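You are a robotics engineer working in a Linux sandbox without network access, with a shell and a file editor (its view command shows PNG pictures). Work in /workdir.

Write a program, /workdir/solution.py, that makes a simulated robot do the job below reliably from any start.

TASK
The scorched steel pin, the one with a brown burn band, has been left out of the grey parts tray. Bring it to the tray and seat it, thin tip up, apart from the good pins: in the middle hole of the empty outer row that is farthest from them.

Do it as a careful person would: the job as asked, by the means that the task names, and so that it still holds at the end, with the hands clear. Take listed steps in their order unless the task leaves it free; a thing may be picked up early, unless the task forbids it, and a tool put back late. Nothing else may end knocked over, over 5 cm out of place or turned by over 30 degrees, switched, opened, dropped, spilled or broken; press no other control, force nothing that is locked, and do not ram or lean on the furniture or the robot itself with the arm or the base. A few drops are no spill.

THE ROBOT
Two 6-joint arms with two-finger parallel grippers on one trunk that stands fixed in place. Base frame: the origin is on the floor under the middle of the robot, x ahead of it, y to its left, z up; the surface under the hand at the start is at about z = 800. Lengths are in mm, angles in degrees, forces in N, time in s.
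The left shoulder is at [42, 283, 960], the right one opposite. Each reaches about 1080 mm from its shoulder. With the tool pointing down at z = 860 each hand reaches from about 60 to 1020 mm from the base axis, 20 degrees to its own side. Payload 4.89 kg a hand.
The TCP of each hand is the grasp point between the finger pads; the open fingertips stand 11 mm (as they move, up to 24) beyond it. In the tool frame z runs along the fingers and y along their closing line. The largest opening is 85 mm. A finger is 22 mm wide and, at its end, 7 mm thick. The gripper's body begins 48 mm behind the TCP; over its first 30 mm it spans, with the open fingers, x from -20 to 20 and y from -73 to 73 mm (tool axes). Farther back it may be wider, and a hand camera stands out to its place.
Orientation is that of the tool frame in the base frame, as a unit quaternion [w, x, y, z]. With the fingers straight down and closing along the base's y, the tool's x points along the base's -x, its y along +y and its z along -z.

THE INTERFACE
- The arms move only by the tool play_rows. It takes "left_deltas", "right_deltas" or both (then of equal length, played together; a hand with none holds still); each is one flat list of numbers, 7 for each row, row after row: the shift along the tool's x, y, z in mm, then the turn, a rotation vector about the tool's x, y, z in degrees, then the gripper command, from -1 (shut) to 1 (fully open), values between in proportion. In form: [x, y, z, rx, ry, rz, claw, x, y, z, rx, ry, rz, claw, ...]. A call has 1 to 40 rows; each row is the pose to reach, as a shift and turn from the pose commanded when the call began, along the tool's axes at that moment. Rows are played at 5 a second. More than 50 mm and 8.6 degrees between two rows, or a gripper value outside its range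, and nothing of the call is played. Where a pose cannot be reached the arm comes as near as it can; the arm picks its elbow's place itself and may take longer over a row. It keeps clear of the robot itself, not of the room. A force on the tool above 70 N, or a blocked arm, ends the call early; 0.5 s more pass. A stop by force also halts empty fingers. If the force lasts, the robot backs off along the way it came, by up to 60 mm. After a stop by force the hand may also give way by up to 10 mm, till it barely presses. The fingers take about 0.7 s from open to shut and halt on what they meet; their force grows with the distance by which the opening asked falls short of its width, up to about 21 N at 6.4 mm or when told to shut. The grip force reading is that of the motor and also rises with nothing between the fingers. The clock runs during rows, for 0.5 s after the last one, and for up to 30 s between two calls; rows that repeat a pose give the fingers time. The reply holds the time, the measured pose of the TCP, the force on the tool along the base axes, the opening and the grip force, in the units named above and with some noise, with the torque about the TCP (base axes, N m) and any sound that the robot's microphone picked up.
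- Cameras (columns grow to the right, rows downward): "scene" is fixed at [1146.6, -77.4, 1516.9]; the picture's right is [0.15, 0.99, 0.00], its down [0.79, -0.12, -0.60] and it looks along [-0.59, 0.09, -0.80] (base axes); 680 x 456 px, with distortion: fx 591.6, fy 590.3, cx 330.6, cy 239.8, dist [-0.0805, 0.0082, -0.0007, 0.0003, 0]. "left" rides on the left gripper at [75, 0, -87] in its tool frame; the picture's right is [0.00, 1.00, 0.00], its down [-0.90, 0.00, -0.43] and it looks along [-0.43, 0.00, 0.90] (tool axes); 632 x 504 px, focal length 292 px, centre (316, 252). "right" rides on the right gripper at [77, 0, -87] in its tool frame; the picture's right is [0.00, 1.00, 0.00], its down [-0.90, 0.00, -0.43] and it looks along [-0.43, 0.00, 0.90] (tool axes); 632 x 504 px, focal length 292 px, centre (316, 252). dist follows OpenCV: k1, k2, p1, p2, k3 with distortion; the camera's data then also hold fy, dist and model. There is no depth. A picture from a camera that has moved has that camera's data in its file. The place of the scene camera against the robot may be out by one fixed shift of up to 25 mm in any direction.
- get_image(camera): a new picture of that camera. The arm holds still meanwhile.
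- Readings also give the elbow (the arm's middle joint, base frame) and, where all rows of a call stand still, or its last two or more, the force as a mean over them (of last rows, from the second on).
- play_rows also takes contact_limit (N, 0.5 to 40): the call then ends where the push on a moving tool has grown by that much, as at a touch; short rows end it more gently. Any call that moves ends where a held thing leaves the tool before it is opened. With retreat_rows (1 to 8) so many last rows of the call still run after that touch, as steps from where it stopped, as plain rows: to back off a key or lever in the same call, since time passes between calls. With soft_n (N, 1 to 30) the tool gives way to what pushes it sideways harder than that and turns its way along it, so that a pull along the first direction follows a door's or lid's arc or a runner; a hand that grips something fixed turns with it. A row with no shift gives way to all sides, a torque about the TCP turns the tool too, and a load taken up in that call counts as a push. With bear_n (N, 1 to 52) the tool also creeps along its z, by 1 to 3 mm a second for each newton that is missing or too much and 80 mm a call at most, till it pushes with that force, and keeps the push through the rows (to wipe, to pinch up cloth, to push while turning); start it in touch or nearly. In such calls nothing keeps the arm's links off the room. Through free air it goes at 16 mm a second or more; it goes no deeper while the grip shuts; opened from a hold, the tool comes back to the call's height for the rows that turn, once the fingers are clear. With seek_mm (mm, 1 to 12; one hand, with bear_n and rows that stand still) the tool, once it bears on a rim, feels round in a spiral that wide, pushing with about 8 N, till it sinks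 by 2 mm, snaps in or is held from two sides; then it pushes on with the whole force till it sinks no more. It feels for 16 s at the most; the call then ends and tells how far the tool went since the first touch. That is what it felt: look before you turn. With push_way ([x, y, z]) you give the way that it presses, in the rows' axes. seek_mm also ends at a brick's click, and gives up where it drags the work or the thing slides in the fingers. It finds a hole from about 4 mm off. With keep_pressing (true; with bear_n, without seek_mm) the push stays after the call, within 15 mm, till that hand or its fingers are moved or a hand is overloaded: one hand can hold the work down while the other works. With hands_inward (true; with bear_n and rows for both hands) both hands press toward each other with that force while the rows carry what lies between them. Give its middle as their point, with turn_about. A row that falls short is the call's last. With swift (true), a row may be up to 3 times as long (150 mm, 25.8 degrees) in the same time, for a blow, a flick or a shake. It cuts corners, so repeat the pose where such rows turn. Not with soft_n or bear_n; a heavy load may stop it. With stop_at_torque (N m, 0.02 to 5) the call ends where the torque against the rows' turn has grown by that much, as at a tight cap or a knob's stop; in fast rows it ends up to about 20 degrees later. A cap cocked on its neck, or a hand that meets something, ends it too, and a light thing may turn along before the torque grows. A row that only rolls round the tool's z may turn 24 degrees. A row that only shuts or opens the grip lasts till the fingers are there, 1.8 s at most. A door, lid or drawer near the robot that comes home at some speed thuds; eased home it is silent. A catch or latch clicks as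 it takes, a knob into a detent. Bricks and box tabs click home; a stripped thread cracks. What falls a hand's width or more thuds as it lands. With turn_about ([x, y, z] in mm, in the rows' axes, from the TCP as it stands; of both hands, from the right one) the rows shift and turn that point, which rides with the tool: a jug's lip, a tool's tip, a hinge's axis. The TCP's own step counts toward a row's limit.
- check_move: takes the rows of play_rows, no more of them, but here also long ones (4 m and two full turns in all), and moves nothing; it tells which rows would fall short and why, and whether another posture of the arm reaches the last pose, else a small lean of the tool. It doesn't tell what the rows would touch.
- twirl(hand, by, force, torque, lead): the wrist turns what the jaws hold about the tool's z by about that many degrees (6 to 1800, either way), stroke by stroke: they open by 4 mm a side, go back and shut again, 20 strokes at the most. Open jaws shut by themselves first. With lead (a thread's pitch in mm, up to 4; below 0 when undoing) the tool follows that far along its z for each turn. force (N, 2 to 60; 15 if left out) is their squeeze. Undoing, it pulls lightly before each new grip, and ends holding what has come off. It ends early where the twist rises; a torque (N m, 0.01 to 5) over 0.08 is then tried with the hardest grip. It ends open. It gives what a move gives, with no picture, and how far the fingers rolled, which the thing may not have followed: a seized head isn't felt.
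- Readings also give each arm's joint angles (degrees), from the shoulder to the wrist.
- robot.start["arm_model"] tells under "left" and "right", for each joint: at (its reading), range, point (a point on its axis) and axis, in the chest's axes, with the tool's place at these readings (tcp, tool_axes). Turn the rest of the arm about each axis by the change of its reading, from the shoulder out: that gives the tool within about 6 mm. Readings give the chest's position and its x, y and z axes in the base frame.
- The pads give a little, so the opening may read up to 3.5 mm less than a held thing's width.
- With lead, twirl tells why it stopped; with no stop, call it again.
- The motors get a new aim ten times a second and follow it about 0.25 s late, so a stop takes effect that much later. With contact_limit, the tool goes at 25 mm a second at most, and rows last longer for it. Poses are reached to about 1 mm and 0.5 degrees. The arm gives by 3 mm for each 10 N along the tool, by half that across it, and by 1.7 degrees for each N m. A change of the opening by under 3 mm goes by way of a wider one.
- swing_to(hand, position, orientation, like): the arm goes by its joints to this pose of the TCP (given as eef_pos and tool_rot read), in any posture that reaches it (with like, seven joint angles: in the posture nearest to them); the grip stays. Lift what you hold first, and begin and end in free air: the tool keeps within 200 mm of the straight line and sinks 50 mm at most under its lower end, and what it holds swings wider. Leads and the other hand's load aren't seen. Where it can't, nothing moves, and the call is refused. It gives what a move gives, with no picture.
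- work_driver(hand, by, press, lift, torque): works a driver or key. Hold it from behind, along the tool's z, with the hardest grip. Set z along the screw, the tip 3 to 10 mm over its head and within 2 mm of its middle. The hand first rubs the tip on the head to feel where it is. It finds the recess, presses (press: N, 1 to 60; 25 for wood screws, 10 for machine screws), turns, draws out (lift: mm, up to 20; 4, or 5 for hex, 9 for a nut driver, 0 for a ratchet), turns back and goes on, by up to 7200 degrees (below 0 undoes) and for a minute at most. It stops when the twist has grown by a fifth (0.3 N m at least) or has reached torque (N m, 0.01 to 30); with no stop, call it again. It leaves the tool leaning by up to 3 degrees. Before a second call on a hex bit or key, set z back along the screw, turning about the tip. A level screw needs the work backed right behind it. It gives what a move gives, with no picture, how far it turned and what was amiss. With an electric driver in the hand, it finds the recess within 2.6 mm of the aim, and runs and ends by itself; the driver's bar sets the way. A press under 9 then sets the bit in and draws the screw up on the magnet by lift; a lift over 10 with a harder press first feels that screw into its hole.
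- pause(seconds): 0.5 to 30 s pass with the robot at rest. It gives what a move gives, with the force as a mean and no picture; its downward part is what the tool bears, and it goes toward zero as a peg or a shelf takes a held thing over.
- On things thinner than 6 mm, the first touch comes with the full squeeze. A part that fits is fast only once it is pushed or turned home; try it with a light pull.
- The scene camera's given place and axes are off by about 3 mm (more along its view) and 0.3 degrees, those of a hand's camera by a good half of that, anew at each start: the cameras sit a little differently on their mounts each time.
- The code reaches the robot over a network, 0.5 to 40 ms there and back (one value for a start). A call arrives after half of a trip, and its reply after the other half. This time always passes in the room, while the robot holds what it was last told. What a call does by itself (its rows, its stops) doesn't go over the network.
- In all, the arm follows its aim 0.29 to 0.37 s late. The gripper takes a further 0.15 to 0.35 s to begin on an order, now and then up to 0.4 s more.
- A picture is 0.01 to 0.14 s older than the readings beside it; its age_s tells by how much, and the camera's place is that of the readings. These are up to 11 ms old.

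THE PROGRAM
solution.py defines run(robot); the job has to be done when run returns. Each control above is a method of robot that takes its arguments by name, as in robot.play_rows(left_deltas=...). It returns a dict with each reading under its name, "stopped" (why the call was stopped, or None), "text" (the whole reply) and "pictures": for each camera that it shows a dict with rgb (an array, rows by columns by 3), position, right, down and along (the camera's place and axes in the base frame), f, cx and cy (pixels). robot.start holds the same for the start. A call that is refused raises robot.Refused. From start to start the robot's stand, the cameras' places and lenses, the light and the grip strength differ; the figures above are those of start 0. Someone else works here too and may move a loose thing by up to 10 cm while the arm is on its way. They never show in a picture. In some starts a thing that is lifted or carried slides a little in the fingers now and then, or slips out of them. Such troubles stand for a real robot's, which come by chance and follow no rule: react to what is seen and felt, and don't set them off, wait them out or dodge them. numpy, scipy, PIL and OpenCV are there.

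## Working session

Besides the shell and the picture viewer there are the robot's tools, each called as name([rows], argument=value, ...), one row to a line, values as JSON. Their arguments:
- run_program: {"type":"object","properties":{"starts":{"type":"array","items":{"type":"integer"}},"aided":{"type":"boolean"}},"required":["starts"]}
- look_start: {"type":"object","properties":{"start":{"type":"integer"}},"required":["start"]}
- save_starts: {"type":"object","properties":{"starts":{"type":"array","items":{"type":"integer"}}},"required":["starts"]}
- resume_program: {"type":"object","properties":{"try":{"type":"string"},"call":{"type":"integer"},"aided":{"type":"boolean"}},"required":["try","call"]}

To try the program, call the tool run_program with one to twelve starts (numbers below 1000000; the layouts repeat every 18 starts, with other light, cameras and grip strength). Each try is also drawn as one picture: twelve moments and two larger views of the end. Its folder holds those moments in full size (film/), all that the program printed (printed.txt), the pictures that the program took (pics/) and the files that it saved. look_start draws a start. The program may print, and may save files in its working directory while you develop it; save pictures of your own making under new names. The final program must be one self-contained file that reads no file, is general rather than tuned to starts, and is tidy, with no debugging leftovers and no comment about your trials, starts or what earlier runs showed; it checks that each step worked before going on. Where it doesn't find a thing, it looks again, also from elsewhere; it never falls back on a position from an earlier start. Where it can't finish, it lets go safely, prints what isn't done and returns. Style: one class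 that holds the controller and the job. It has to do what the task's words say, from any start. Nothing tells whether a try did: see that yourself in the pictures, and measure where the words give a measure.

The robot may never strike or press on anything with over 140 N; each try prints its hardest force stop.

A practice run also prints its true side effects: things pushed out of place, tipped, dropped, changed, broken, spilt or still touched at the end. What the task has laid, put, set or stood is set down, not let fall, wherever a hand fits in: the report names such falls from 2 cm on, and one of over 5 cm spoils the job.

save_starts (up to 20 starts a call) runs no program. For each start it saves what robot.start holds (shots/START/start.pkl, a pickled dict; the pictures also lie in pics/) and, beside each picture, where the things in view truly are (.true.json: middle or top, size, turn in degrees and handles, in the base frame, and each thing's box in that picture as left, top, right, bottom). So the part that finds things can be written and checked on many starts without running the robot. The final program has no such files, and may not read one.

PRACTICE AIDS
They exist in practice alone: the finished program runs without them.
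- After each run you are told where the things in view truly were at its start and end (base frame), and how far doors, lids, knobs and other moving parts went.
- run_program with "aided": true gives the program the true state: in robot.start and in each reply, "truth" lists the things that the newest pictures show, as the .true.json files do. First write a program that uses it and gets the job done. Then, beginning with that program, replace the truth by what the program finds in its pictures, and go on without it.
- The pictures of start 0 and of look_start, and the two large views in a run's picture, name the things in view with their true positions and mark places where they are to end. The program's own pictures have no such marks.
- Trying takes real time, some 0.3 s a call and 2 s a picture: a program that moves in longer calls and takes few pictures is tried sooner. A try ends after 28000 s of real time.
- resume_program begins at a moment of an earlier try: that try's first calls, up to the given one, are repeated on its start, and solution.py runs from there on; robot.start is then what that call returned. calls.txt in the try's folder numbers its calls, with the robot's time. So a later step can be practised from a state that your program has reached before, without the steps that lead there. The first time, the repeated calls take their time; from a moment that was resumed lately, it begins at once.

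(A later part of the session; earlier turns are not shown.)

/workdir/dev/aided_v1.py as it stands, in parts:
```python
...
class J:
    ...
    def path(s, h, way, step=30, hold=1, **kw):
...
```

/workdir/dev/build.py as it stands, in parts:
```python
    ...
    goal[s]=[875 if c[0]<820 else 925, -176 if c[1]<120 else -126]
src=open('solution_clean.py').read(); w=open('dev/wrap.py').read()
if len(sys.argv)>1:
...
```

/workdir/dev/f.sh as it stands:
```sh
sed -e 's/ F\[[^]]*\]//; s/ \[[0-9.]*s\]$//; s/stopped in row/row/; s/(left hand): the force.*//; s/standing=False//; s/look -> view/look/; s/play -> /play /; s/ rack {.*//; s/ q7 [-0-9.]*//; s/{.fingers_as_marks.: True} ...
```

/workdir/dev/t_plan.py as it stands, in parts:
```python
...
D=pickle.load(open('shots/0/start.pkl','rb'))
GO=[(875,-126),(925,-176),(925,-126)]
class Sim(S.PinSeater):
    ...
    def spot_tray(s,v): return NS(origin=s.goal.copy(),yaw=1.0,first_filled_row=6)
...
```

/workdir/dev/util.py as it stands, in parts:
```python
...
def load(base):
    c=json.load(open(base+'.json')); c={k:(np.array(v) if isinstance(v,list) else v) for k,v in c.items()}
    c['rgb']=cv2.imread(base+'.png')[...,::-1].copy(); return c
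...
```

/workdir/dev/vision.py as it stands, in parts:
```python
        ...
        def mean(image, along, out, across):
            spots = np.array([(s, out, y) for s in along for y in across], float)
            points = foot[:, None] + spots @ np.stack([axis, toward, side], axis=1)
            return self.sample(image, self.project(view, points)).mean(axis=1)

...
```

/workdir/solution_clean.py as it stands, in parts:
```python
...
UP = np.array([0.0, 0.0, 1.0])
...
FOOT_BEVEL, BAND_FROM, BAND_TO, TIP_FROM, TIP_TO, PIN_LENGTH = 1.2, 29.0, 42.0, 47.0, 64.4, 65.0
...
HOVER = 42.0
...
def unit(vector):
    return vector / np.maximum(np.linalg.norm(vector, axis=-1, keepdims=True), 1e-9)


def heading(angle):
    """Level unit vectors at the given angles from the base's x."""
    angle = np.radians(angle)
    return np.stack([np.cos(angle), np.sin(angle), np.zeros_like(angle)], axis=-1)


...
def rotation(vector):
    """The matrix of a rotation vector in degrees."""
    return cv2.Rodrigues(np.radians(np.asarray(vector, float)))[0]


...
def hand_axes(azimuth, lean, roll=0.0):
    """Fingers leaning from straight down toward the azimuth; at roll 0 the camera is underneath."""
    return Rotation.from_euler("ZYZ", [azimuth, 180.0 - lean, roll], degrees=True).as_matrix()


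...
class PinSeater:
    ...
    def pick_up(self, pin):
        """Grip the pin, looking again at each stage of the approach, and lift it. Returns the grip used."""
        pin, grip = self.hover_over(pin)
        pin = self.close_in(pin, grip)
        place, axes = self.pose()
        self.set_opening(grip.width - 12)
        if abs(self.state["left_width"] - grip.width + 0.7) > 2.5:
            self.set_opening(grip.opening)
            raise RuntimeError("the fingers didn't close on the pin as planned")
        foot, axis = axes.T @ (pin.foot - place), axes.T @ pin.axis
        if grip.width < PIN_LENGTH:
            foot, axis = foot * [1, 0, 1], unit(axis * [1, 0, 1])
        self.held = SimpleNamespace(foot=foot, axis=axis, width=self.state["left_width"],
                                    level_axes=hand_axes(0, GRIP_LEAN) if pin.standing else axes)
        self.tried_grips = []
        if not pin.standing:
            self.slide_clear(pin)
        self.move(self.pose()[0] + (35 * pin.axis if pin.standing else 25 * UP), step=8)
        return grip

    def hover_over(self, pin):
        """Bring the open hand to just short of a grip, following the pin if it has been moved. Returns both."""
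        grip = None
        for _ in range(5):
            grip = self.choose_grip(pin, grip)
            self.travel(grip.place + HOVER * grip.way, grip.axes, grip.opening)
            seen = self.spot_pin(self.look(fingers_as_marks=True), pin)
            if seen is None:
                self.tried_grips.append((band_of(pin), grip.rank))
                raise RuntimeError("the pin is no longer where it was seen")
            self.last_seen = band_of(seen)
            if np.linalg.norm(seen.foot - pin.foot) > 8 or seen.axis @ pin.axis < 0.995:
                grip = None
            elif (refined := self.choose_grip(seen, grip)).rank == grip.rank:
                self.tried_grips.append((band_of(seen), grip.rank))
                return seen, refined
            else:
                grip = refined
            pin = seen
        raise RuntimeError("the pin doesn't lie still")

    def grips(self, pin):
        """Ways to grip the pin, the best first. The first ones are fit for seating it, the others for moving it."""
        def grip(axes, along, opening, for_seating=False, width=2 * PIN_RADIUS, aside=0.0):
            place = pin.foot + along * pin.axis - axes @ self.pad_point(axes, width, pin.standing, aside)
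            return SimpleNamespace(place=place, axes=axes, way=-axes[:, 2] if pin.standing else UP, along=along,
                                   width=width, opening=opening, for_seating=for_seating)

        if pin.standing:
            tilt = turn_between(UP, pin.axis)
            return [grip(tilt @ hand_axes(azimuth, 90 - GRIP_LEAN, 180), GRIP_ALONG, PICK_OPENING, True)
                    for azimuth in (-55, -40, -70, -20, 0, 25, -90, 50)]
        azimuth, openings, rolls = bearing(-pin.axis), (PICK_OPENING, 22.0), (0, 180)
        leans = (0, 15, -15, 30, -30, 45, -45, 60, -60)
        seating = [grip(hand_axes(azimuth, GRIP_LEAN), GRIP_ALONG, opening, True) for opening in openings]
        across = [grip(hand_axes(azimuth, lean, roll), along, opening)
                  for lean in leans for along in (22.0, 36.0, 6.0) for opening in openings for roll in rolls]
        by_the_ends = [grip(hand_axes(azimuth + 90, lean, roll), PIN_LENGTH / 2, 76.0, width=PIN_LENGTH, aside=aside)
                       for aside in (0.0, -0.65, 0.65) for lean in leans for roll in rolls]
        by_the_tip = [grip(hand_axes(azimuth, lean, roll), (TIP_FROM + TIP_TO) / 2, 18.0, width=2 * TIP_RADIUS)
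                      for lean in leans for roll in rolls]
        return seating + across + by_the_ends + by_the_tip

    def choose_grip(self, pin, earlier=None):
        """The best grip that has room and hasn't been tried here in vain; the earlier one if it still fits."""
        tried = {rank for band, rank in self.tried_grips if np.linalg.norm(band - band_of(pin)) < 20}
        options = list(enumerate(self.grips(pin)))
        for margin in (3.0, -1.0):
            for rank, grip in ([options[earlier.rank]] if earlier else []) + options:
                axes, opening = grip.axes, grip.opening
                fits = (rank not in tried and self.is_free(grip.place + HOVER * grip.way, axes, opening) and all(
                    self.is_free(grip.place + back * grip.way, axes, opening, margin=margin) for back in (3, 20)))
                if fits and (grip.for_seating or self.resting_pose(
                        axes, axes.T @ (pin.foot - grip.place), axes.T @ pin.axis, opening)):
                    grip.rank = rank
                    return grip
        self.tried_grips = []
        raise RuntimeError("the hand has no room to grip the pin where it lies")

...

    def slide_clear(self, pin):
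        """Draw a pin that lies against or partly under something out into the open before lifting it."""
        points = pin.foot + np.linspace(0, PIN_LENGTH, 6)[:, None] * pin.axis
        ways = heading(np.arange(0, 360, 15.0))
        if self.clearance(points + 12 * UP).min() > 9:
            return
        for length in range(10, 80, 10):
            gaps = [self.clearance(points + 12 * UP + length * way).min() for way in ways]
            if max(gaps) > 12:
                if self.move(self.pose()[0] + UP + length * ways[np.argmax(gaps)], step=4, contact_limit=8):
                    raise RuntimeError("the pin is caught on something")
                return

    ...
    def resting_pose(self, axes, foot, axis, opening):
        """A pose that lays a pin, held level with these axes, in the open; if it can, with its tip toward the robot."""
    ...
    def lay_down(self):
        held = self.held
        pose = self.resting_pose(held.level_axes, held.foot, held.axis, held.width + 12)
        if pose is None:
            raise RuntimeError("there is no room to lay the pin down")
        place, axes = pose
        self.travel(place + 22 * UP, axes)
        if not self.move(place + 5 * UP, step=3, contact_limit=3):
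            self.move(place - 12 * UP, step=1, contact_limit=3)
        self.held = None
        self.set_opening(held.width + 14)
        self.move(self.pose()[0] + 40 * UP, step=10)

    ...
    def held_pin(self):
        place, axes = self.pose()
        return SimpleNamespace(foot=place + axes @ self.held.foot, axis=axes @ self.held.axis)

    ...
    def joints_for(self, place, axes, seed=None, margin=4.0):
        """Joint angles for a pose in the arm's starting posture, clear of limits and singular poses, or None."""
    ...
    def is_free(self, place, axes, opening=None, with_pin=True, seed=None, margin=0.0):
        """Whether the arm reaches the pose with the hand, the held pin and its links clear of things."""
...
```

```bash
cd /workdir && cat runs/016_start215/log.txt | grep -v "update_tray\|fit_held" | sh dev/f.sh | sed -n 20,100p | cut -c1-170
```

```text
24.3 look () M n=13 w=31.9 shifts=['[-2.0,-4.0]', '[-1.6,-4.5]'] TRUE [783.0, 118.0, 806.0] -74.0 90
24.3 close_in !! the pin doesn't show between the fingers
26.4 play False n=14 rows=5 {} at [837.9, 149.3, 827.9] w31.9 
28.2 play False n=15 rows=6 {} at [837.6, 149.5, 877.7] w31.9 
31.2 play False n=16 rows=11 {} at [864.6, 150.9, 937.8] w85.4 
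31.2 look () {} n=17 w=85.4 shifts= TRUE [783.0, 118.0, 806.0] -74.0 90
31.2 spot_pin -> {foot=[815.4,126.7,806.0] axis=[-0.96,-0.28,0.0] match=0.82548594 } 
34.2 play False n=18 rows=5 {} at [806.7, 116.5, 919.2] w85.4 
34.2 look () {} n=19 w=85.4 shifts= TRUE [783.0, 118.0, 806.0] -74.0 90
34.2 spot_pin -> {foot=[815.2,126.8,806.0] axis=[-0.96,-0.28,-0.0] match=0.86190146 } 
34.2 choose_grip -> {place=[775.0,115.1,827.3] along=36.50 width=12.00 opening=32.00 for_seating=True rank=0} 
38.4 play False n=20 rows=10 {} at [774.9, 115.9, 869.3] w31.9 
38.4 look () M n=21 w=31.9 shifts=['[-1.6,-4.5]', '[-1.4,-4.0]'] TRUE [783.0, 118.0, 806.0] -74.0 90
38.4 spot_pin -> {foot=[813.9,126.6,806.0] axis=[-0.96,-0.28,-0.0] match=0.847651 } 
38.4 choose_grip -> {place=[773.7,114.9,827.3] along=36.50 width=12.00 opening=32.00 for_seating=True rank=0} 
41.0 play False n=22 rows=2 {} at [774.1, 114.8, 869.2] w31.9 
43.5 play False n=23 rows=9 {'contact_limit': 4} at [773.4, 115.0, 832.0] w31.9 
46.0 play True n=24 rows=18 {'contact_limit': 3} at [773.3, 114.8, 826.0] w31.9 row 10 
47.0 play False n=25 rows=2 {} at [773.0, 114.7, 827.9] w31.9 
47.0 look () M n=26 w=31.9 shifts=['[-1.4,-4.0]', '[-1.6,-4.5]'] TRUE [783.0, 118.0, 806.0] -74.0 90
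48.5 play False n=27 rows=2 {} at [773.1, 114.7, 827.8] w31.9 
49.5 play False n=28 rows=2 {} at [772.4, 114.5, 827.8] w31.9 
49.5 close_in -> {foot=[812.4,126.0,806.4] axis=[-0.96,-0.28,0.0] match=0.82481825 } 
51.6 play False n=29 rows=5 {} at [772.4, 114.5, 827.7] w12.1 
53.2 play False n=30 rows=5 {} at [771.8, 114.1, 852.8] w12.1 
58.4 play False n=31 rows=22 {} at [809.2, -49.8, 856.6] w12.1 
58.4 turn_upright -> None 
58.4 look () {} n=32 w=12.1 shifts= TRUE [819.0, -69.0, 845.0] 67.0 0
58.4 measure_held_pin -> None {foot=[-27.2,0.6,39.7] axis=[0.86,0.0,-0.51] width=12.10} foot-goal [-107.0,57.0,-24.3]
63.5 play !! the pin slipped out of the fingers
63.5 insert !! the pin slipped out of the fingers
66.0 play False n=34 rows=5 {} at [916.3, -107.0, 891.9] w21.9 
67.8 play False n=35 rows=6 {} at [916.4, -107.2, 942.1] w21.9 
73.5 play False n=36 rows=23 {} at [876.5, -124.9, 923.8] w85.4 
73.5 look () {} n=37 w=85.4 shifts= TRUE [953.0, -125.0, 846.0] 103.0 90
73.5 spot_pin -> {foot=[954.8,-158.3,846.1] axis=[0.36,0.93,-0.0] match=0.58980167 } 
77.9 play False n=38 rows=8 {} at [937.8, -107.2, 956.6] w85.4 
77.9 look () {} n=39 w=85.4 shifts= TRUE [953.0, -125.0, 846.0] 103.0 90
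77.9 spot_pin -> {foot=[921.3,-132.6,845.5] axis=[0.97,0.23,0.0] match=0.873551 } 
77.9 choose_grip !! the hand has no room to grip the pin where it lies
95.7 play False n=40 rows=5 {} at [937.8, -107.2, 956.7] w85.4 
97.5 play False n=41 rows=6 {} at [938.1, -107.5, 1006.0] w85.4 
99.8 play False n=42 rows=7 {} at [914.7, -98.4, 970.7] w85.4 
99.8 look () {} n=43 w=85.4 shifts= TRUE [953.0, -125.0, 846.0] 103.0 90
99.8 spot_pin -> {foot=[921.4,-132.7,846.0] axis=[0.97,0.23,0.0] match=0.8695305 } 
99.8 choose_grip !! the hand has no room to grip the pin where it lies
115.9 play False n=44 rows=5 {} at [914.6, -98.4, 970.6] w85.4 
117.8 play False n=45 rows=6 {} at [914.8, -98.7, 1020.3] w85.4 
119.4 play False n=46 rows=4 {} at [915.6, -99.0, 970.9] w85.4 
119.4 look () {} n=47 w=85.4 shifts= TRUE [953.0, -125.0, 846.0] 103.0 90
119.4 spot_pin -> {foot=[921.6,-132.5,846.1] axis=[0.97,0.23,0.0] match=0.8640738 } 
119.4 choose_grip !! the hand has no room to grip the pin where it lies
135.3 play False n=48 rows=5 {} at [915.6, -99.0, 971.0] w85.4 
137.2 play False n=49 rows=6 {} at [914.6, -99.1, 1019.8] w85.4 
138.9 play False n=50 rows=4 {} at [914.9, -98.2, 971.0] w85.4 
138.9 look () {} n=51 w=85.4 shifts= TRUE [953.0, -125.0, 846.0] 103.0 90
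138.9 spot_pin -> {foot=[921.5,-132.8,846.0] axis=[0.97,0.23,0.0] match=0.8756508 } 
138.9 choose_grip !! the hand has no room to grip the pin where it lies
154.0 play False n=52 rows=5 {} at [914.8, -98.2, 971.1] w85.4 
155.8 play False n=53 rows=6 {} at [914.8, -98.1, 1021.3] w85.4 
157.6 play False n=54 rows=4 {} at [915.1, -99.2, 969.5] w85.4 
157.6 look () {} n=55 w=85.4 shifts= TRUE [953.0, -125.0, 846.0] 103.0 90
157.6 spot_pin -> {foot=[921.2,-132.6,846.1] axis=[0.97,0.23,0.0] match=0.8824845 } 
157.6 choose_grip !! the hand has no room to grip the pin where it lies
172.9 play False n=56 rows=5 {} at [915.0, -99.2, 969.5] w85.4 
174.8 play False n=57 rows=6 {} at [915.5, -99.3, 1020.3] w85.4 
176.5 play False n=58 rows=4 {} at [914.9, -98.3, 970.5] w85.4 
176.5 look () {} n=59 w=85.4 shifts= TRUE [953.0, -125.0, 846.0] 103.0 90
176.5 spot_pin -> {foot=[921.4,-132.5,846.1] axis=[0.97,0.23,0.0] match=0.8763372 } 
176.5 choose_grip !! the hand has no room to grip the pin where it lies
193.0 play False n=60 rows=5 {} at [914.8, -98.3, 970.6] w85.4 
194.9 play False n=61 rows=6 {} at [914.8, -98.4, 1019.5] w85.4 
196.6 play False n=62 rows=4 {} at [914.7, -99.4, 971.1] w85.4 
196.6 look () {} n=63 w=85.4 shifts= TRUE [953.0, -125.0, 846.0] 103.0 90
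196.6 spot_pin -> {foot=[921.7,-132.5,846.1] axis=[0.97,0.23,0.0] match=0.8492219 } 
196.6 choose_grip !! the hand has no room to grip the pin where it lies
213.5 play False n=64 rows=5 {} at [914.7, -99.3, 971.1] w85.4 
215.3 play False n=65 rows=6 {} at [915.0, -98.2, 1020.6] w85.4 
217.0 play False n=66 rows=4 {} at [914.9, -98.5, 970.0] w85.4 
217.0 look () {} n=67 w=85.4 shifts= TRUE [953.0, -125.0, 846.0] 103.0 90
217.0 spot_pin -> {foot=[921.7,-132.7,846.2] axis=[0.97,0.23,0.0] match=0.87387395 } 
```

View /workdir/runs/016_start215/film.png

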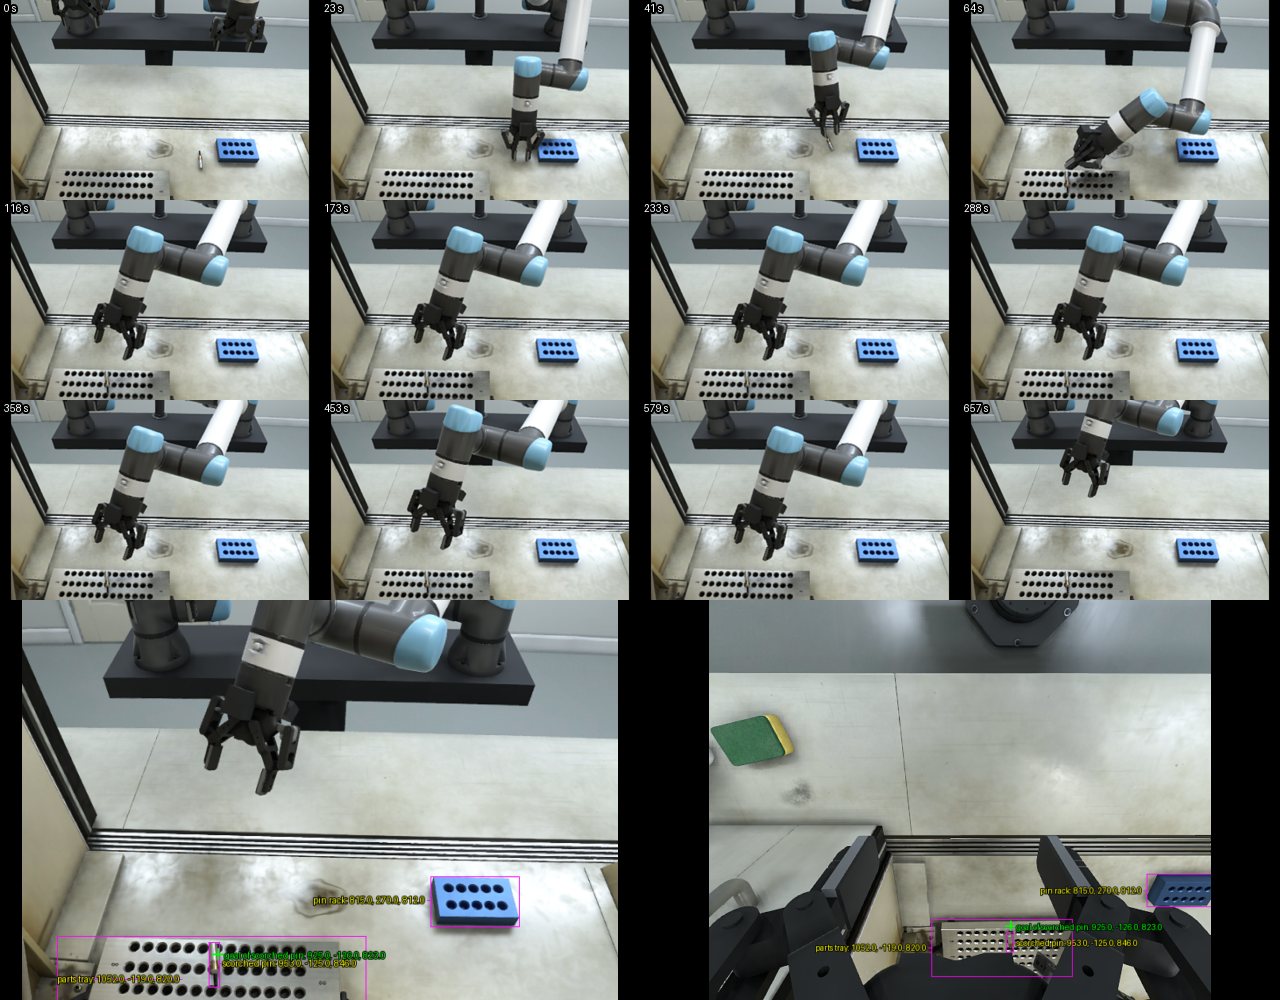

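```bash
cd /workdir && cat dev/t_plan.py; python3 - <<'E'
import pickle
d=pickle.load(open('/workdir/shots/0/start.pkl','rb'))
for h in('left','right'):
    m=d['arm_model'][h]; print(h); [print(' ',k,v) for k,v in m.items()]
E
```

```text
import os; os.environ['OMP_NUM_THREADS']='1'; os.environ['OPENBLAS_NUM_THREADS']='1'
import sys,pickle,time,io,contextlib,numpy as np,cv2
cv2.setNumThreads(1)
sys.path[:0]=['dev','.']
import solution_clean as S
from solution_clean import *
from types import SimpleNamespace as NS
from multiprocessing import Pool
D=pickle.load(open('shots/0/start.pkl','rb'))
GO=[(875,-126),(925,-176),(925,-126)]
class Sim(S.PinSeater):
    def __init__(s,goal,pin):
        super().__init__(NS(start=D,Refused=KeyError)); s.state=dict(D); s.true=pin; s.goal=np.array([*goal,839.]); s.ranks=[]; s.errs=[]
        s.rack=NS(middle=np.array([goal[0]-110,goal[1]+396,0.]),yaw=90.,half=RACK_HALF,top=825.); s.done=False; s.pp={h:S.PinSeater.pose(s,h) for h in('left','right')}
    def update_rack(s,v): pass
    @staticmethod
    def view_of(p,o=None): return None
    def pose(s,hand='left'): return s.pp[hand] if hasattr(s,'pp') else super().pose(hand)
    def play(s,poses,hand='left',**o):
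        s.pp[hand]=s.aim[hand]=poses[-1]
        s.state['left_width']=max(s.opening,s.gw) if getattr(s,'gw',0) else s.opening
        return False
    def look(s,*a,**k): return NS(shows_tray=True)
    def spot_tray(s,v): return NS(origin=s.goal.copy(),yaw=1.0,first_filled_row=6)
    def spot_pin(s,v,e=None): return NS(**vars(s.true))
    def close_in(s,pin,grip): s.move(grip.place,grip.axes); s.gw=grip.width; s.ranks.append(grip.rank); return pin
    def measure_held_pin(s,v): pass
    def update_tray(s,v): return True
    def lay_down(s):
        h=s.held; pose=s.resting_pose(h.level_axes,h.foot,h.axis,h.width+12); super().lay_down(); s.gw=0
        s.true=NS(foot=pose[0]+pose[1]@h.foot,axis=pose[1]@h.axis,standing=False)
    def insert(s):
        az=s.seating_azimuth(); s.travel(*s.upright_pose(s.tray.origin+14*UP,az)); s.move(*s.upright_pose(s.tray.origin-16*UP,az)); s.gw=0
    def is_seated(s):
        axes = hand_axes(s.seating_azimuth(), 90 - GRIP_LEAN, 180)
        s.travel(s.tray.origin + 35 * UP - 70 * axes[:, 2], axes, PICK_OPENING); return True
def job(a):
    L,x,y,z,yaw=a; g=GO[L]; ax=heading(float(yaw)) if yaw is not None else UP
    pin=NS(foot=np.array([g[0]+x,g[1]+y,z])-(32.5*ax if yaw is not None else 0),axis=ax,standing=yaw is None)
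    P=Sim(g,pin); t=time.process_time()
    if z<830 and yaw is not None:
        pts=pin.foot+np.linspace(0,65,8)[:,None]*ax
        if box_distance(P.rack,pts).min()<5.9: return a,'-',0
    try:
        for k in range(4):
            if P.attempt(): return a,str(P.ranks),time.process_time()-t
        return a,'!loop',0
    except RuntimeError as e: return a,'!'+str(e)+str(P.ranks),time.process_time()-t
if __name__=='__main__':
    mode=sys.argv[1]; L=int(sys.argv[2])
    xs,ys,z={'bench':([-60,-40,-25,-15],[-40,40,120,170],806.),'tray':([0,30,60,100],[-120,-60,0,60,120],845.),
      'rack':([-190,-160,-140,-110,-80,-60,-20],[290,305,315,325,345,380],806.)}[mode]
    yaws=[180,135,90,45,0,-45,-90,-135] if mode!='rack' else [180,165,150,-165,-150,90,-90,0]
    A=[(L,x,y,z,w) for x in xs for y in ys for w in yaws]
    R=Pool(os.cpu_count()).map(job,A,4); res={a:r for a,r,t in R}
    codes={}
    def c(r):
        if r=='-': return '-'
        if r[0]=='!': return codes.setdefault(r.split('[')[0]+('(held)' if not r.endswith('[]') else ''),'ABCDEFGH'[len(codes)])
        k=eval(r); return '.' if len(k)==1 else ('e' if k[0]>=110 else 'r') if len(k)<3 else '3'
    print('yaws',yaws); print('     '+' '.join(f'{y:8d}' for y in ys))
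    for x in xs: print(f'{x:4d} '+' '.join(''.join(c(res[(L,x,y,z,w)]) for w in yaws) for y in ys))
    print(codes,'max cpu',max(t for a,r,t in R))
left
  at [7.32, 10.28, 0.0, 86.94, 97.22, 90.0, 7.31]
  range [[-170.0, 170.0], [-95.0, 112.0], [0.0, 0.0], [2.0, 164.0], [-66.0, 273.0], [-170.0, 170.0], [-175.0, 175.0]]
  point [[60.0, 420.0, 0.0], [42.4, 283.1, 0.0], [42.4, 283.1, 0.0], [134.3, 403.4, 418.2], [520.1, 353.8, 368.9], [503.9, 227.9, 368.9], [603.0, 215.1, 268.9]]
  axis [[0.0, 0.0, -1.0], [0.1275, 0.9918, 0.0], [0.0, 0.0, 0.0], [0.1275, 0.9918, 0.0], [-0.1275, -0.9918, 0.0], [0.9918, -0.1275, 0.0], [0.0, 0.0001, 1.0]]
  slides [False, False, False, False, False, False, False]
  tcp [603.0, 215.1, 126.9]
  tool_axes [[-1.0, 0.0002, 0.0], [0.0002, 1.0, -0.0001], [0.0, -0.0001, -1.0]]
right
  at [7.41, 14.63, 0.0, 86.68, 101.31, 90.0, 7.43]
  range [[-170.0, 170.0], [-95.0, 112.0], [0.0, 0.0], [2.0, 164.0], [-66.0, 273.0], [-170.0, 170.0], [-175.0, 175.0]]
  point [[60.0, -420.0, 0.0], [42.2, -283.2, 0.0], [42.2, -283.2, 0.0], [165.5, -399.2, 411.2], [546.7, -349.6, 334.4], [530.3, -223.7, 334.4], [629.5, -210.8, 234.4]]
  axis [[0.0, 0.0, 1.0], [-0.129, 0.9916, 0.0], [0.0, 0.0, 0.0], [-0.129, 0.9916, 0.0], [0.129, -0.9916, 0.0], [-0.9916, -0.129, -0.0001], [0.0001, 0.0, -1.0]]
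  slides [False, False, False, False, False, False, False]
  tcp [629.5, -210.8, 92.4]
  tool_axes [[-1.0, 0.0002, -0.0001], [0.0002, 1.0, 0.0], [0.0001, 0.0, -1.0]]
```

```bash
cd /workdir && grep "update_tray -> True" runs/016_start215/log.txt | tail -2 | cut -c1-250; cat > dev/t_why.py <<'E'
import sys; sys.path[:0]=['dev','.']
from t_plan import *
pin=NS(foot=np.array([921.4,-132.6,846.]),axis=unit(np.array([.97,.23,0])),standing=False)
P=Sim((925,-126),pin); P.tray=P.spot_tray(None)
import collections
for r,g in enumerate(P.grips(pin)):
    j=P.joints_for(g.place+HOVER*g.way,g.axes); j2=P.joints_for(g.place+3*g.way,g.axes)
    f=[P.is_free(g.place+b*g.way,g.axes,g.opening) for b in (HOVER,20,3)]
    rest=P.resting_pose(g.axes,g.axes.T@(pin.foot-g.place),g.axes.T@pin.axis,g.opening) is not None if all(f) else None
    if g.along in(22.,36.5,32.5) and g.opening!=22: print(r,'fingers',g.axes[:,2].round(2),'x',g.axes[:,0].round(2),g.along,g.opening,'joints',None if j is None else j.round(0),j2 is not None,f,rest)
E
python3 dev/t_why.py | head -42
```

```text
615.6 update_tray -> True {origin=[926.0,-126.9,840.3] yaw=1.29 first_filled_row=6} rack {middle=[815.6,269.2,0.0] yaw=89.86 half=[62.0,37.0] top=825.00} [0.6s]
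636.9 update_tray -> True {origin=[925.7,-126.8,840.1] yaw=1.29 first_filled_row=6} rack {middle=[815.6,269.2,0.0] yaw=89.86 half=[62.0,37.0] top=825.00} [0.8s]
0 fingers [-0.49 -0.12 -0.87] x [ 0.84  0.2  -0.5 ] 36.5 32.0 joints None False [False, False, False] None
2 fingers [-0. -0. -1.] x [ 0.97  0.23 -0.  ] 22.0 32.0 joints None False [False, False, False] None
3 fingers [-0. -0. -1.] x [-0.97 -0.23  0.  ] 22.0 32.0 joints None False [False, False, False] None
14 fingers [-0.25 -0.06 -0.97] x [ 0.94  0.22 -0.26] 22.0 32.0 joints None False [False, False, False] None
15 fingers [-0.25 -0.06 -0.97] x [-0.94 -0.22  0.26] 22.0 32.0 joints None False [False, False, False] None
26 fingers [ 0.25  0.06 -0.97] x [0.94 0.22 0.26] 22.0 32.0 joints None False [False, False, False] None
27 fingers [ 0.25  0.06 -0.97] x [-0.94 -0.22 -0.26] 22.0 32.0 joints None False [False, False, False] None
38 fingers [-0.49 -0.12 -0.87] x [ 0.84  0.2  -0.5 ] 22.0 32.0 joints None False [False, False, False] None
39 fingers [-0.49 -0.12 -0.87] x [-0.84 -0.2   0.5 ] 22.0 32.0 joints None False [False, False, False] None
50 fingers [ 0.49  0.12 -0.87] x [0.84 0.2  0.5 ] 22.0 32.0 joints None False [False, False, False] None
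51 fingers [ 0.49  0.12 -0.87] x [-0.84 -0.2  -0.5 ] 22.0 32.0 joints None False [False, False, False] None
62 fingers [-0.69 -0.16 -0.71] x [ 0.69  0.16 -0.71] 22.0 32.0 joints None False [False, False, False] None
63 fingers [-0.69 -0.16 -0.71] x [-0.69 -0.16  0.71] 22.0 32.0 joints None False [False, False, False] None
74 fingers [ 0.69  0.16 -0.71] x [0.69 0.16 0.71] 22.0 32.0 joints None False [False, False, False] None
75 fingers [ 0.69  0.16 -0.71] x [-0.69 -0.16 -0.71] 22.0 32.0 joints None False [False, False, False] None
86 fingers [-0.84 -0.2  -0.5 ] x [ 0.49  0.12 -0.87] 22.0 32.0 joints None False [False, False, False] None
87 fingers [-0.84 -0.2  -0.5 ] x [-0.49 -0.12  0.87] 22.0 32.0 joints None False [False, False, False] None
98 fingers [ 0.84  0.2  -0.5 ] x [0.49 0.12 0.87] 22.0 32.0 joints None False [False, False, False] None
99 fingers [ 0.84  0.2  -0.5 ] x [-0.49 -0.12 -0.87] 22.0 32.0 joints None False [False, False, False] None
110 fingers [ 0. -0. -1.] x [-0.23  0.97 -0.  ] 32.5 76.0 joints None False [False, False, False] None
111 fingers [ 0. -0. -1.] x [ 0.23 -0.97  0.  ] 32.5 76.0 joints None False [False, False, False] None
112 fingers [ 0.06 -0.25 -0.97] x [-0.22  0.94 -0.26] 32.5 76.0 joints None False [False, False, False] None
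113 fingers [ 0.06 -0.25 -0.97] x [ 0.22 -0.94  0.26] 32.5 76.0 joints None False [False, False, False] None
114 fingers [-0.06  0.25 -0.97] x [-0.22  0.94  0.26] 32.5 76.0 joints None False [False, False, False] None
115 fingers [-0.06  0.25 -0.97] x [ 0.22 -0.94 -0.26] 32.5 76.0 joints None False [False, False, False] None
116 fingers [ 0.12 -0.49 -0.87] x [-0.2   0.84 -0.5 ] 32.5 76.0 joints None False [False, False, False] None
117 fingers [ 0.12 -0.49 -0.87] x [ 0.2  -0.84  0.5 ] 32.5 76.0 joints None False [False, False, False] None
118 fingers [-0.12  0.49 -0.87] x [-0.2   0.84  0.5 ] 32.5 76.0 joints None False [False, False, False] None
119 fingers [-0.12  0.49 -0.87] x [ 0.2  -0.84 -0.5 ] 32.5 76.0 joints None False [False, False, False] None
120 fingers [ 0.16 -0.69 -0.71] x [-0.16  0.69 -0.71] 32.5 76.0 joints None False [False, False, False] None
121 fingers [ 0.16 -0.69 -0.71] x [ 0.16 -0.69  0.71] 32.5 76.0 joints None False [False, False, False] None
122 fingers [-0.16  0.69 -0.71] x [-0.16  0.69  0.71] 32.5 76.0 joints None False [False, False, False] None
123 fingers [-0.16  0.69 -0.71] x [ 0.16 -0.69 -0.71] 32.5 76.0 joints None False [False, False, False] None
124 fingers [ 0.2  -0.84 -0.5 ] x [-0.12  0.49 -0.87] 32.5 76.0 joints None False [False, False, False] None
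125 fingers [ 0.2  -0.84 -0.5 ] x [ 0.12 -0.49  0.87] 32.5 76.0 joints None False [False, False, False] None
126 fingers [-0.2   0.84 -0.5 ] x [-0.12  0.49  0.87] 32.5 76.0 joints None False [False, False, False] None
127 fingers [-0.2   0.84 -0.5 ] x [ 0.12 -0.49 -0.87] 32.5 76.0 joints None False [False, False, False] None
128 fingers [ 0. -0. -1.] x [-0.23  0.97 -0.  ] 32.5 76.0 joints None False [False, False, False] None
129 fingers [ 0. -0. -1.] x [ 0.23 -0.97  0.  ] 32.5 76.0 joints None False [False, False, False] None
130 fingers [ 0.06 -0.25 -0.97] x [-0.22  0.94 -0.26] 32.5 76.0 joints None False [False, False, False] None
131 fingers [ 0.06 -0.25 -0.97] x [ 0.22 -0.94  0.26] 32.5 76.0 joints None False [False, False, False] None
132 fingers [-0.06  0.25 -0.97] x [-0.22  0.94  0.26] 32.5 76.0 joints None False [False, False, False] None
```

```bash
cd /workdir && cat > dev/t_cover.py <<'E'
import sys; sys.path[:0]=['dev','.']
from t_plan import *
def samples(n=40):
    rng=np.random.default_rng(1); out=[]
    for L in range(3):
        k=0
        while k<n:
            yaw=rng.uniform(-180,180); m=np.array([rng.uniform(-10,35),rng.uniform(-40,40)])+32.5*heading(yaw)[:2]
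            if m[0]>-10: out.append((L,*m,845.,yaw)); k+=1
        k=0
        while k<n:
            yaw=rng.uniform(-180,180); m=np.array([-15.5-rng.uniform(6,70),rng.uniform(-100,130)])
            if m[0]+abs(32.5*heading(yaw)[0])<-15.5+10: out.append((L,*m,806.,yaw)); k+=1
    return out
def arm(P,hand):
    model,chest=D['arm_model'][hand],np.array(D['chest position']); t=[0,1,3,4,5,6]
    P.arm=NS(home=np.array(model['at'])[t],limits=np.array(model['range'])[t],points=np.array(model['point'])[t]+chest,axes=unit(np.array(model['axis'])[t]),tcp=np.array(model['tcp'])+chest,tool=np.array(model['tool_axes']).T)
def can(P,pin,skews):
    for sk in skews:
        for g in P.grips(pin):
            if g.for_seating or (sk and g.width!=12) or g.opening==22 and sk: continue
            c=pin.foot+g.along*pin.axis; R=rotation(sk*UP); ax=R@g.axes; pl=c+R@(g.place-c); op=g.opening+(8 if sk else 0)
            if all(P.is_free(pl+b*UP,ax,op,margin=-1) for b in(HOVER,3,20)): return True
    return False
def cover(a):
    L,x,y,z,yaw=a; g=GO[L]; ax=heading(float(yaw)); pin=NS(foot=np.array([g[0]+x,g[1]+y,z])-32.5*ax,axis=ax,standing=False)
    P=Sim(g,pin); P.tray=P.spot_tray(None)
    a=can(P,pin,[0]); b=a or can(P,pin,[20,-20,35,-35]); arm(P,'right'); c=a or can(P,pin,[0]); d=b or c or can(P,pin,[20,-20,35,-35])
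    return a,b,c,d
if __name__=='__main__':
    A=samples(); R=np.array(Pool(2).map(cover,A,4)); A=np.array(A)
    print('           now skew right both')
    for L in range(3):
        for z in(845,806): m=(A[:,0]==L)&(A[:,3]==z); print(L,z,R[m].mean(0).round(2))
    for a,r in zip(A,R):
        if not r[1]: print(a.round(0),r.astype(int))
E
time python3 dev/t_cover.py
```

```text
           now skew right both
0 845 [1. 1. 1. 1.]
0 806 [0.8  0.92 0.85 0.92]
1 845 [0.57 0.78 0.7  0.95]
1 806 [0.82 0.92 0.88 0.98]
2 845 [0.92 1.   0.92 1.  ]
2 806 [0.95 0.95 0.95 0.95]
[  0. -28.  70. 806. -76.] [0 0 0 0]
[  0. -25. -79. 806. 117.] [0 0 0 0]
[  0. -26. -62. 806.  92.] [0 0 0 0]
[   1.   13.  -65.  845. -130.] [0 0 1 1]
[   1.   18.  -49.  845. -103.] [0 0 0 1]
[  1.  36. -14. 845.  44.] [0 0 1 1]
[   1.    2.  -65.  845. -119.] [0 0 1 1]
[  1.  34.  -4. 845.  82.] [0 0 0 1]
[  1.  59. -12. 845.  22.] [0 0 0 0]
[  1.  46. -18. 845.  20.] [0 0 0 1]
[   1.   15.  -56.  845. -120.] [0 0 1 1]
[  1.  62. -29. 845.  19.] [0 0 0 0]
[  1. -44. -80. 806.  89.] [0 0 1 1]
[  1. -44. -51. 806.  49.] [0 0 0 1]
[   1.  -26.  -83.  806. -117.] [0 0 0 0]
[  2. -28. 118. 806.  97.] [0 0 0 0]
[  2. -25.  93. 806.  63.] [0 0 0 0]
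real	8m53.168s
user	17m14.075s
sys	0m0.520s
```

```bash
cd /workdir && cat runs/016_start217/log.txt | grep -v "update_tray\|fit_held\|play -> False" | sh dev/f.sh | sed -n 16,50p | cut -c1-170
cp solution_clean.py dev/clean_v16.py && python3 - <<'E'
p='solution_clean.py'
s=open(p).read()
def rep(a,b):
    global s
    assert s.count(a)==1,(a,s.count(a))
    s=s.replace(a,b)
rep('''        foot, axis = axes.T @ (pin.foot - place), axes.T @ pin.axis
        if grip.width < PIN_LENGTH:
            foot, axis = foot * [1, 0, 1], unit(axis * [1, 0, 1])
        self.held''','''        foot, axis = self.as_held(pin, grip, place, axes)
        self.held''')
rep('''            self.slide_clear(pin)
''','''            self.slide_clear()
''')
rep('''    def hover_over(self, pin):
''','''    @staticmethod
    def as_held(pin, grip, place, axes):
        """The pin's foot and axis in the tool's frame once the pads have shut and swung it into line with them."""
        gripped, axis = axes.T @ (pin.foot + grip.along * pin.axis - place), axes.T @ pin.axis
        if grip.width < PIN_LENGTH:
            gripped, axis = gripped * [1, 0, 1], unit(axis * [1, 0, 1])
        return gripped - grip.along * axis, axis

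    def hover_over(self, pin):
''')
rep('''        by_the_tip = [''','''        askew = [grip(hand_axes(azimuth + skew, lean, roll), 24.0, opening + abs(skew) / 2)
                 for skew in (25, -25, 45, -45) for lean in leans for opening in (40.0, 22.0) for roll in rolls]
        by_the_tip = [''')
rep("seating + across + by_the_ends + by_the_tip","seating + across + by_the_ends + askew + by_the_tip")
rep('''                if fits and (grip.for_seating or self.resting_pose(
                        axes, axes.T @ (pin.foot - grip.place), axes.T @ pin.axis, opening)):
''','''                if fits and (grip.for_seating or self.resting_pose(
                        axes, *self.as_held(pin, grip, grip.place, axes), grip.width + 14)):
''')
rep('''    def slide_clear(self, pin):
        """Draw a pin that lies against or partly under something out into the open before lifting it."""
''','''    def slide_clear(self):
        """Draw a pin that lies against or partly under something out into the open before lifting it."""
        pin = self.held_pin()
''')
rep("pose = self.resting_pose(held.level_axes, held.foot, held.axis, held.width + 12)","pose = self.resting_pose(held.level_axes, held.foot, held.axis, held.width + 14)")
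open(p,'w').write(s)
E
cat > dev/t_cover2.py <<'E'
import sys; sys.path[:0]=['dev','.']
from t_plan import *
from t_cover import samples
if __name__=='__main__':
    A=samples(); R=Pool(2).map(job,A,2); A=np.array(A); ok=np.array([not r[1].startswith('!') for r in R])
    for L in range(3):
        for z in(845,806): m=(A[:,0]==L)&(A[:,3]==z); print(L,z,ok[m].mean().round(2))
    for a,r in zip(A,R):
        if r[1][0]=='!' or max(eval(r[1]))>=164 or len(eval(r[1]))>3: print(a.round(0),r[1],round(r[2]))
E
(time python3 dev/t_cover2.py) > dev/cover2.txt 2>&1 &
```

```text
36.2 measure_held_pin -> None {foot=[-27.7,0.5,40.2] axis=[0.86,-0.0,-0.51] width=11.90} foot-goal [-107.5,56.5,-27.8]
41.7 play !! the pin slipped out of the fingers
41.7 insert !! the pin slipped out of the fingers
52.5 look () {} n=23 w=84.9 shifts= TRUE [887.0, -120.0, 806.0] -13.0 90
52.5 spot_pin -> {foot=[876.1,-150.2,806.0] axis=[0.27,0.96,0.0] match=0.8198947 } 
57.1 look () {} n=25 w=84.9 shifts= TRUE [887.0, -120.0, 806.0] -13.0 90
57.1 spot_pin -> {foot=[878.1,-149.8,806.0] axis=[0.24,0.97,0.0] match=0.80193436 } 
57.1 choose_grip !! the hand has no room to grip the pin where it lies
75.5 look () {} n=29 w=84.9 shifts= TRUE [887.0, -120.0, 806.0] -13.0 90
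75.5 spot_pin -> {foot=[879.8,-150.0,806.0] axis=[0.21,0.98,-0.0] match=0.77418596 } 
75.5 choose_grip -> {place=[879.7,-116.7,820.6] along=32.50 width=65.00 opening=76.00 for_seating=False rank=138} 
90.8 look () M n=31 w=76.1 shifts=['[-3.5,1.0]', '[-3.6,-0.5]'] TRUE [887.0, -120.0, 806.0] -13.0 90
90.8 spot_pin -> {foot=[874.2,-150.6,806.0] axis=[0.27,0.96,0.0] match=0.7621191 } 
90.8 choose_grip -> {place=[876.1,-117.3,820.6] along=32.50 width=65.00 opening=76.00 for_seating=False rank=138} 
104.0 play True n=34 rows=18 {'contact_limit': 3} at [876.6, -117.1, 818.1] w76.1 row 11 
105.0 look () M n=36 w=76.1 shifts=['[-3.6,-0.5]', '[-4.0,0.5]'] TRUE [887.0, -120.0, 806.0] -13.0 90
107.4 close_in -> {foot=[877.7,-150.7,806.7] axis=[0.14,0.99,-0.0] match=0.7081755 } 
119.8 play True n=43 rows=18 {'contact_limit': 3} at [812.4, 50.4, 821.6] w64.6 row 8 
123.7 lay_down -> None 
127.8 look () {} n=47 w=85.4 shifts= TRUE [816.0, 65.0, 806.0] 76.0 90
127.8 spot_pin -> {foot=[847.1,58.8,806.0] axis=[-0.97,0.23,0.0] match=0.8217968 } 
127.8 choose_grip -> {place=[806.3,68.4,827.3] along=36.50 width=12.00 opening=32.00 for_seating=True rank=0} 
132.6 look () M n=49 w=31.7 shifts=['[-4.0,0.5]', '[-3.2,1.2]'] TRUE [816.0, 65.0, 806.0] 76.0 90
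132.6 spot_pin -> {foot=[846.7,58.3,806.0] axis=[-0.97,0.23,0.0] match=0.7818589 } 
132.6 choose_grip -> {place=[805.9,67.9,827.3] along=36.50 width=12.00 opening=32.00 for_seating=True rank=0} 
138.6 play True n=51 rows=19 {'contact_limit': 3} at [805.8, 68.1, 825.8] w31.7 row 10 
139.7 look () M n=53 w=31.7 shifts=['[-3.2,1.2]', '[-3.6,0.2]'] TRUE [816.0, 65.0, 806.0] 76.0 90
141.1 close_in -> {foot=[846.2,57.9,806.1] axis=[-0.97,0.23,0.0] match=0.74955696 } 
151.4 turn_upright -> None 
151.4 look () {} n=58 w=12.0 shifts= TRUE [818.0, -118.0, 846.0] -79.0 1
151.4 measure_held_pin -> None {foot=[-27.0,0.5,40.2] axis=[0.86,-0.0,-0.5] width=12.00} foot-goal [-106.1,57.5,-26.6]
155.4 look () {} n=60 w=12.0 shifts= TRUE [925.0, -176.0, 885.0] -79.0 1
155.4 measure_held_pin -> None {foot=[-27.5,0.4,40.4] axis=[0.87,-0.0,-0.5] width=12.00} foot-goal [0.2,0.1,11.7]
155.4 line_up -> None {foot=[-27.5,0.4,40.4] axis=[0.87,-0.0,-0.5] width=12.00} foot-goal [0.2,0.1,11.7]
163.0 play True n=61 rows=29 {'contact_limit': 6} at [915.4, -157.7, 866.0] w12.0 row 29 
```

```bash
cd /workdir && for i in $(seq 56); do grep -q real dev/cover2.txt && break; sleep 10; done; cat dev/cover2.txt
```

```text
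(no output)
```

```bash
cd /workdir && for i in $(seq 56); do grep -q real dev/cover2.txt && break; sleep 10; done; cat dev/cover2.txt
```

```text
0 845 1.0
0 806 0.92
1 845 0.62
1 806 0.9
2 845 0.98
2 806 0.95
[   0.  -36.   29.  806. -134.] [276, 0] 29
[   0.  -45.  -78.  806. -137.] [284, 0] 11
[  0. -38. -39. 806.  36.] [216, 0] 10
[  0. -28.  70. 806. -76.] !the hand has no room to grip the pin where it lies[] 18
[  0. -25. -79. 806. 117.] !the hand has no room to grip the pin where it lies[] 19
[   0.  -46.  -22.  806. -132.] [276, 0] 11
[   0.  -51.  -79.  806. -139.] [220, 0] 9
[  0. -26. -62. 806.  92.] !the hand has no room to grip the pin where it lies[] 18
[  1.  42.   6. 845.  -0.] [304, 2, 0] 15
[   1.   13.  -65.  845. -130.] !the hand has no room to grip the pin where it lies[] 20
[  1.  20.  -8. 845. -82.] [196, 2, 0] 9
[  1.   6.  -6. 845. -84.] [188, 2, 0] 11
[   1.  -10.  -31.  845. -109.] [268, 2, 0] 11
[  1.  44.   8. 845.   8.] !the hand has no room to grip the pin where it lies[] 24
[   1.   18.  -49.  845. -103.] !the hand has no room to grip the pin where it lies[] 20
[   1.   -3.  -39.  845. -117.] !the hand has no room to grip the pin where it lies[] 21
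[  1.  36. -14. 845.  44.] !the hand has no room to grip the pin where it lies[] 20
[   1.   -3.  -28.  845. -107.] [268, 2, 0] 11
[  1.  39.  19. 845.  69.] !the hand has no room to grip the pin where it lies[] 23
[   1.    1.  -40.  845. -109.] !the hand has no room to grip the pin where it lies[] 21
[  1.  51. -14. 845.  -8.] !the hand has no room to grip the pin where it lies[] 23
[  1.  40.   5. 845. -77.] [196, 2, 0] 10
[   1.    2.  -65.  845. -119.] !the hand has no room to grip the pin where it lies[] 19
[  1.  34.  -4. 845.  82.] !the hand has no room to grip the pin where it lies[] 22
[  1.  10. -30. 845. -86.] [196, 2, 0] 10
[  1.  58.   6. 845. -10.] !the hand has no room to grip the pin where it lies[] 23
[  1.  59. -12. 845.  22.] !the hand has no room to grip the pin where it lies[] 22
[  1.  46. -18. 845.  20.] !the hand has no room to grip the pin where it lies[] 23
[   1.   15.  -56.  845. -120.] !the hand has no room to grip the pin where it lies[] 22
[  1.  62. -29. 845.  19.] !the hand has no room to grip the pin where it lies[] 22
[   1.  -46.    5.  806. -145.] [229, 0] 10
[   1.  -42.  -41.  806. -150.] !the hand has no room to grip the pin where it lies[] 19
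[  1. -44. -80. 806.  89.] !the hand has no room to grip the pin where it lies[] 16
[   1.  -49.   23.  806. -130.] [284, 0] 11
[  1. -44. -51. 806.  49.] !the hand has no room to grip the pin where it lies[] 9
[   1.  -26.  -83.  806. -117.] !the hand has no room to grip the pin where it lies[] 8
[  1. -53. -53. 806.  15.] [224, 2, 0] 9
[  1. -39. 127. 806. 142.] [310, 0] 11
[  2.  40. -20. 845.  32.] !there is no free way for the arm[161] 8
[  2.  48.  20. 845.  16.] [224, 2, 0] 14
[  2.  35. -67. 845. -67.] [196, 2, 0] 10
[  2.  49.  15. 845.  16.] [224, 2, 0] 13
[  2. -37.  84. 806. 115.] [310, 0] 10
[  2. -28. 118. 806.  97.] !the hand has no room to grip the pin where it lies[] 18
[  2. -25.  93. 806.  63.] !the hand has no room to grip the pin where it lies[] 21

real	12m51.080s
user	24m59.593s
sys	0m0.755s
```

```bash
cd /workdir && python3 - <<'E'
import glob,re
for f in sorted(glob.glob('runs/*/log.txt')):
    L=open(f).read().split('\n')
    run=f.split('/')[1]
    pr=open(f.replace('log.txt','printed.txt')).read()
    if "'drop'" in pr: continue
    for i,l in enumerate(L):
        if 'play !! the pin slipped' in l:
            ph=L[i+1].split()[1] if '!!' in L[i+1] else '-'
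            nxt=next((re.search(r'foot=\[(.*?)\] axis=\[(.*?)\]',m) for m in L[i:] if 'spot_pin -> {' in m),None)
            g=next((re.search(r'origin=\[(.*?)\]',m).group(1) for m in L if 'find_tray ->' in m),'')
            print(run,l.split()[0],ph,'goal',g,'pin',nxt and nxt.groups())
E
```

```text
007_start3 38.1 - goal 876.9,-128.7,838.3 pin ('748.8,163.5,806.0', '-1.0,0.0,0.0')
008_start112 28.7 - goal 924.8,-177.5,840.4 pin ('882.2,97.3,806.0', '-1.0,-0.03,-0.0')Traceback (most recent call last):
  File "<stdin>", line 9, in <module>
IndexError: list index out of range
```

```bash
cd /workdir && python3 - <<'E'
import glob,re
for f in sorted(glob.glob('runs/*/log.txt')):
    L=open(f).read().split('\n')+['']
    run=f.split('/')[1]
    pr=open(f.replace('log.txt','printed.txt')).read()
    if "'drop'" in pr: continue
    for i,l in enumerate(L):
        if 'play !! the pin slipped' in l or 'play !! the pin has slid' in l:
            ph=L[i+1].split()[1] if '!!' in L[i+1] else '-'
            nxt=next((re.search(r'foot=\[(.*?)\] axis=\[(.*?)\]',m) for m in L[i:] if 'spot_pin -> {' in m),None)
            g=next((re.search(r'origin=\[(.*?)\]',m).group(1) for m in L if 'find_tray ->' in m),'')
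            print(run,l.split()[0],ph,'goal',g,'pin',nxt and nxt.groups())
E
```

```text
007_start3 38.1 - goal 876.9,-128.7,838.3 pin ('748.8,163.5,806.0', '-1.0,0.0,0.0')
008_start112 28.7 - goal 924.8,-177.5,840.4 pin ('882.2,97.3,806.0', '-1.0,-0.03,-0.0')
010_start200 28.6 - goal 927.7,-126.8,836.6 pin None
011_start200 30.8 - goal 927.8,-126.8,836.7 pin ('882.1,155.1,806.0', '-1.0,-0.01,0.0')
011_start200 65.0 - goal 927.8,-126.8,836.7 pin ('874.6,198.6,806.0', '-1.0,0.05,0.0')
011_start210 32.3 - goal 875.9,-127.4,837.8 pin None
013_start213 32.1 - goal 925.8,-127.7,837.7 pin ('884.2,150.4,806.0', '-1.0,-0.06,0.0')
013_start218 36.9 turn_upright goal 928.8,-127.5,836.2 pin ('839.0,-38.3,806.0', '-0.45,-0.89,0.0')
013_start218 65.8 - goal 928.8,-127.5,836.2 pin ('845.7,-24.9,806.0', '-0.24,-0.97,0.0')
013_start218 95.7 lay_down goal 928.8,-127.5,836.2 pin ('841.6,-4.0,806.0', '-0.65,-0.76,0.0')
014_start300 30.0 - goal 873.0,-124.8,838.2 pin ('840.2,101.9,806.0', '-1.0,-0.08,-0.0')
014_start300 63.6 turn_upright goal 873.0,-124.8,838.2 pin ('808.2,-3.0,806.0', '-0.52,-0.86,-0.0')
014_start300 91.5 - goal 873.0,-124.8,838.2 pin ('809.0,-1.6,806.0', '-0.55,-0.83,-0.0')
015_start316 50.6 turn_upright goal 923.8,-177.9,839.0 pin ('889.4,-15.4,806.0', '-0.49,-0.87,0.0')
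015_start316 101.3 lay_down goal 923.8,-177.9,839.0 pin ('849.4,52.4,806.0', '-1.0,0.06,0.0')
015_start321 35.9 turn_upright goal 922.8,-126.5,837.1 pin ('891.5,-46.3,806.0', '-0.97,-0.26,0.0')
015_start322 32.8 turn_upright goal 925.0,-126.9,836.0 pin ('880.5,45.8,806.0', '-0.99,-0.17,0.0')
015_start323 37.8 turn_upright goal 924.0,-125.1,838.1 pin ('838.2,-8.5,806.0', '-0.34,-0.94,-0.0')
015_start323 69.6 lay_down goal 924.0,-125.1,838.1 pin ('862.3,39.1,806.0', '-0.84,-0.54,0.0')
```

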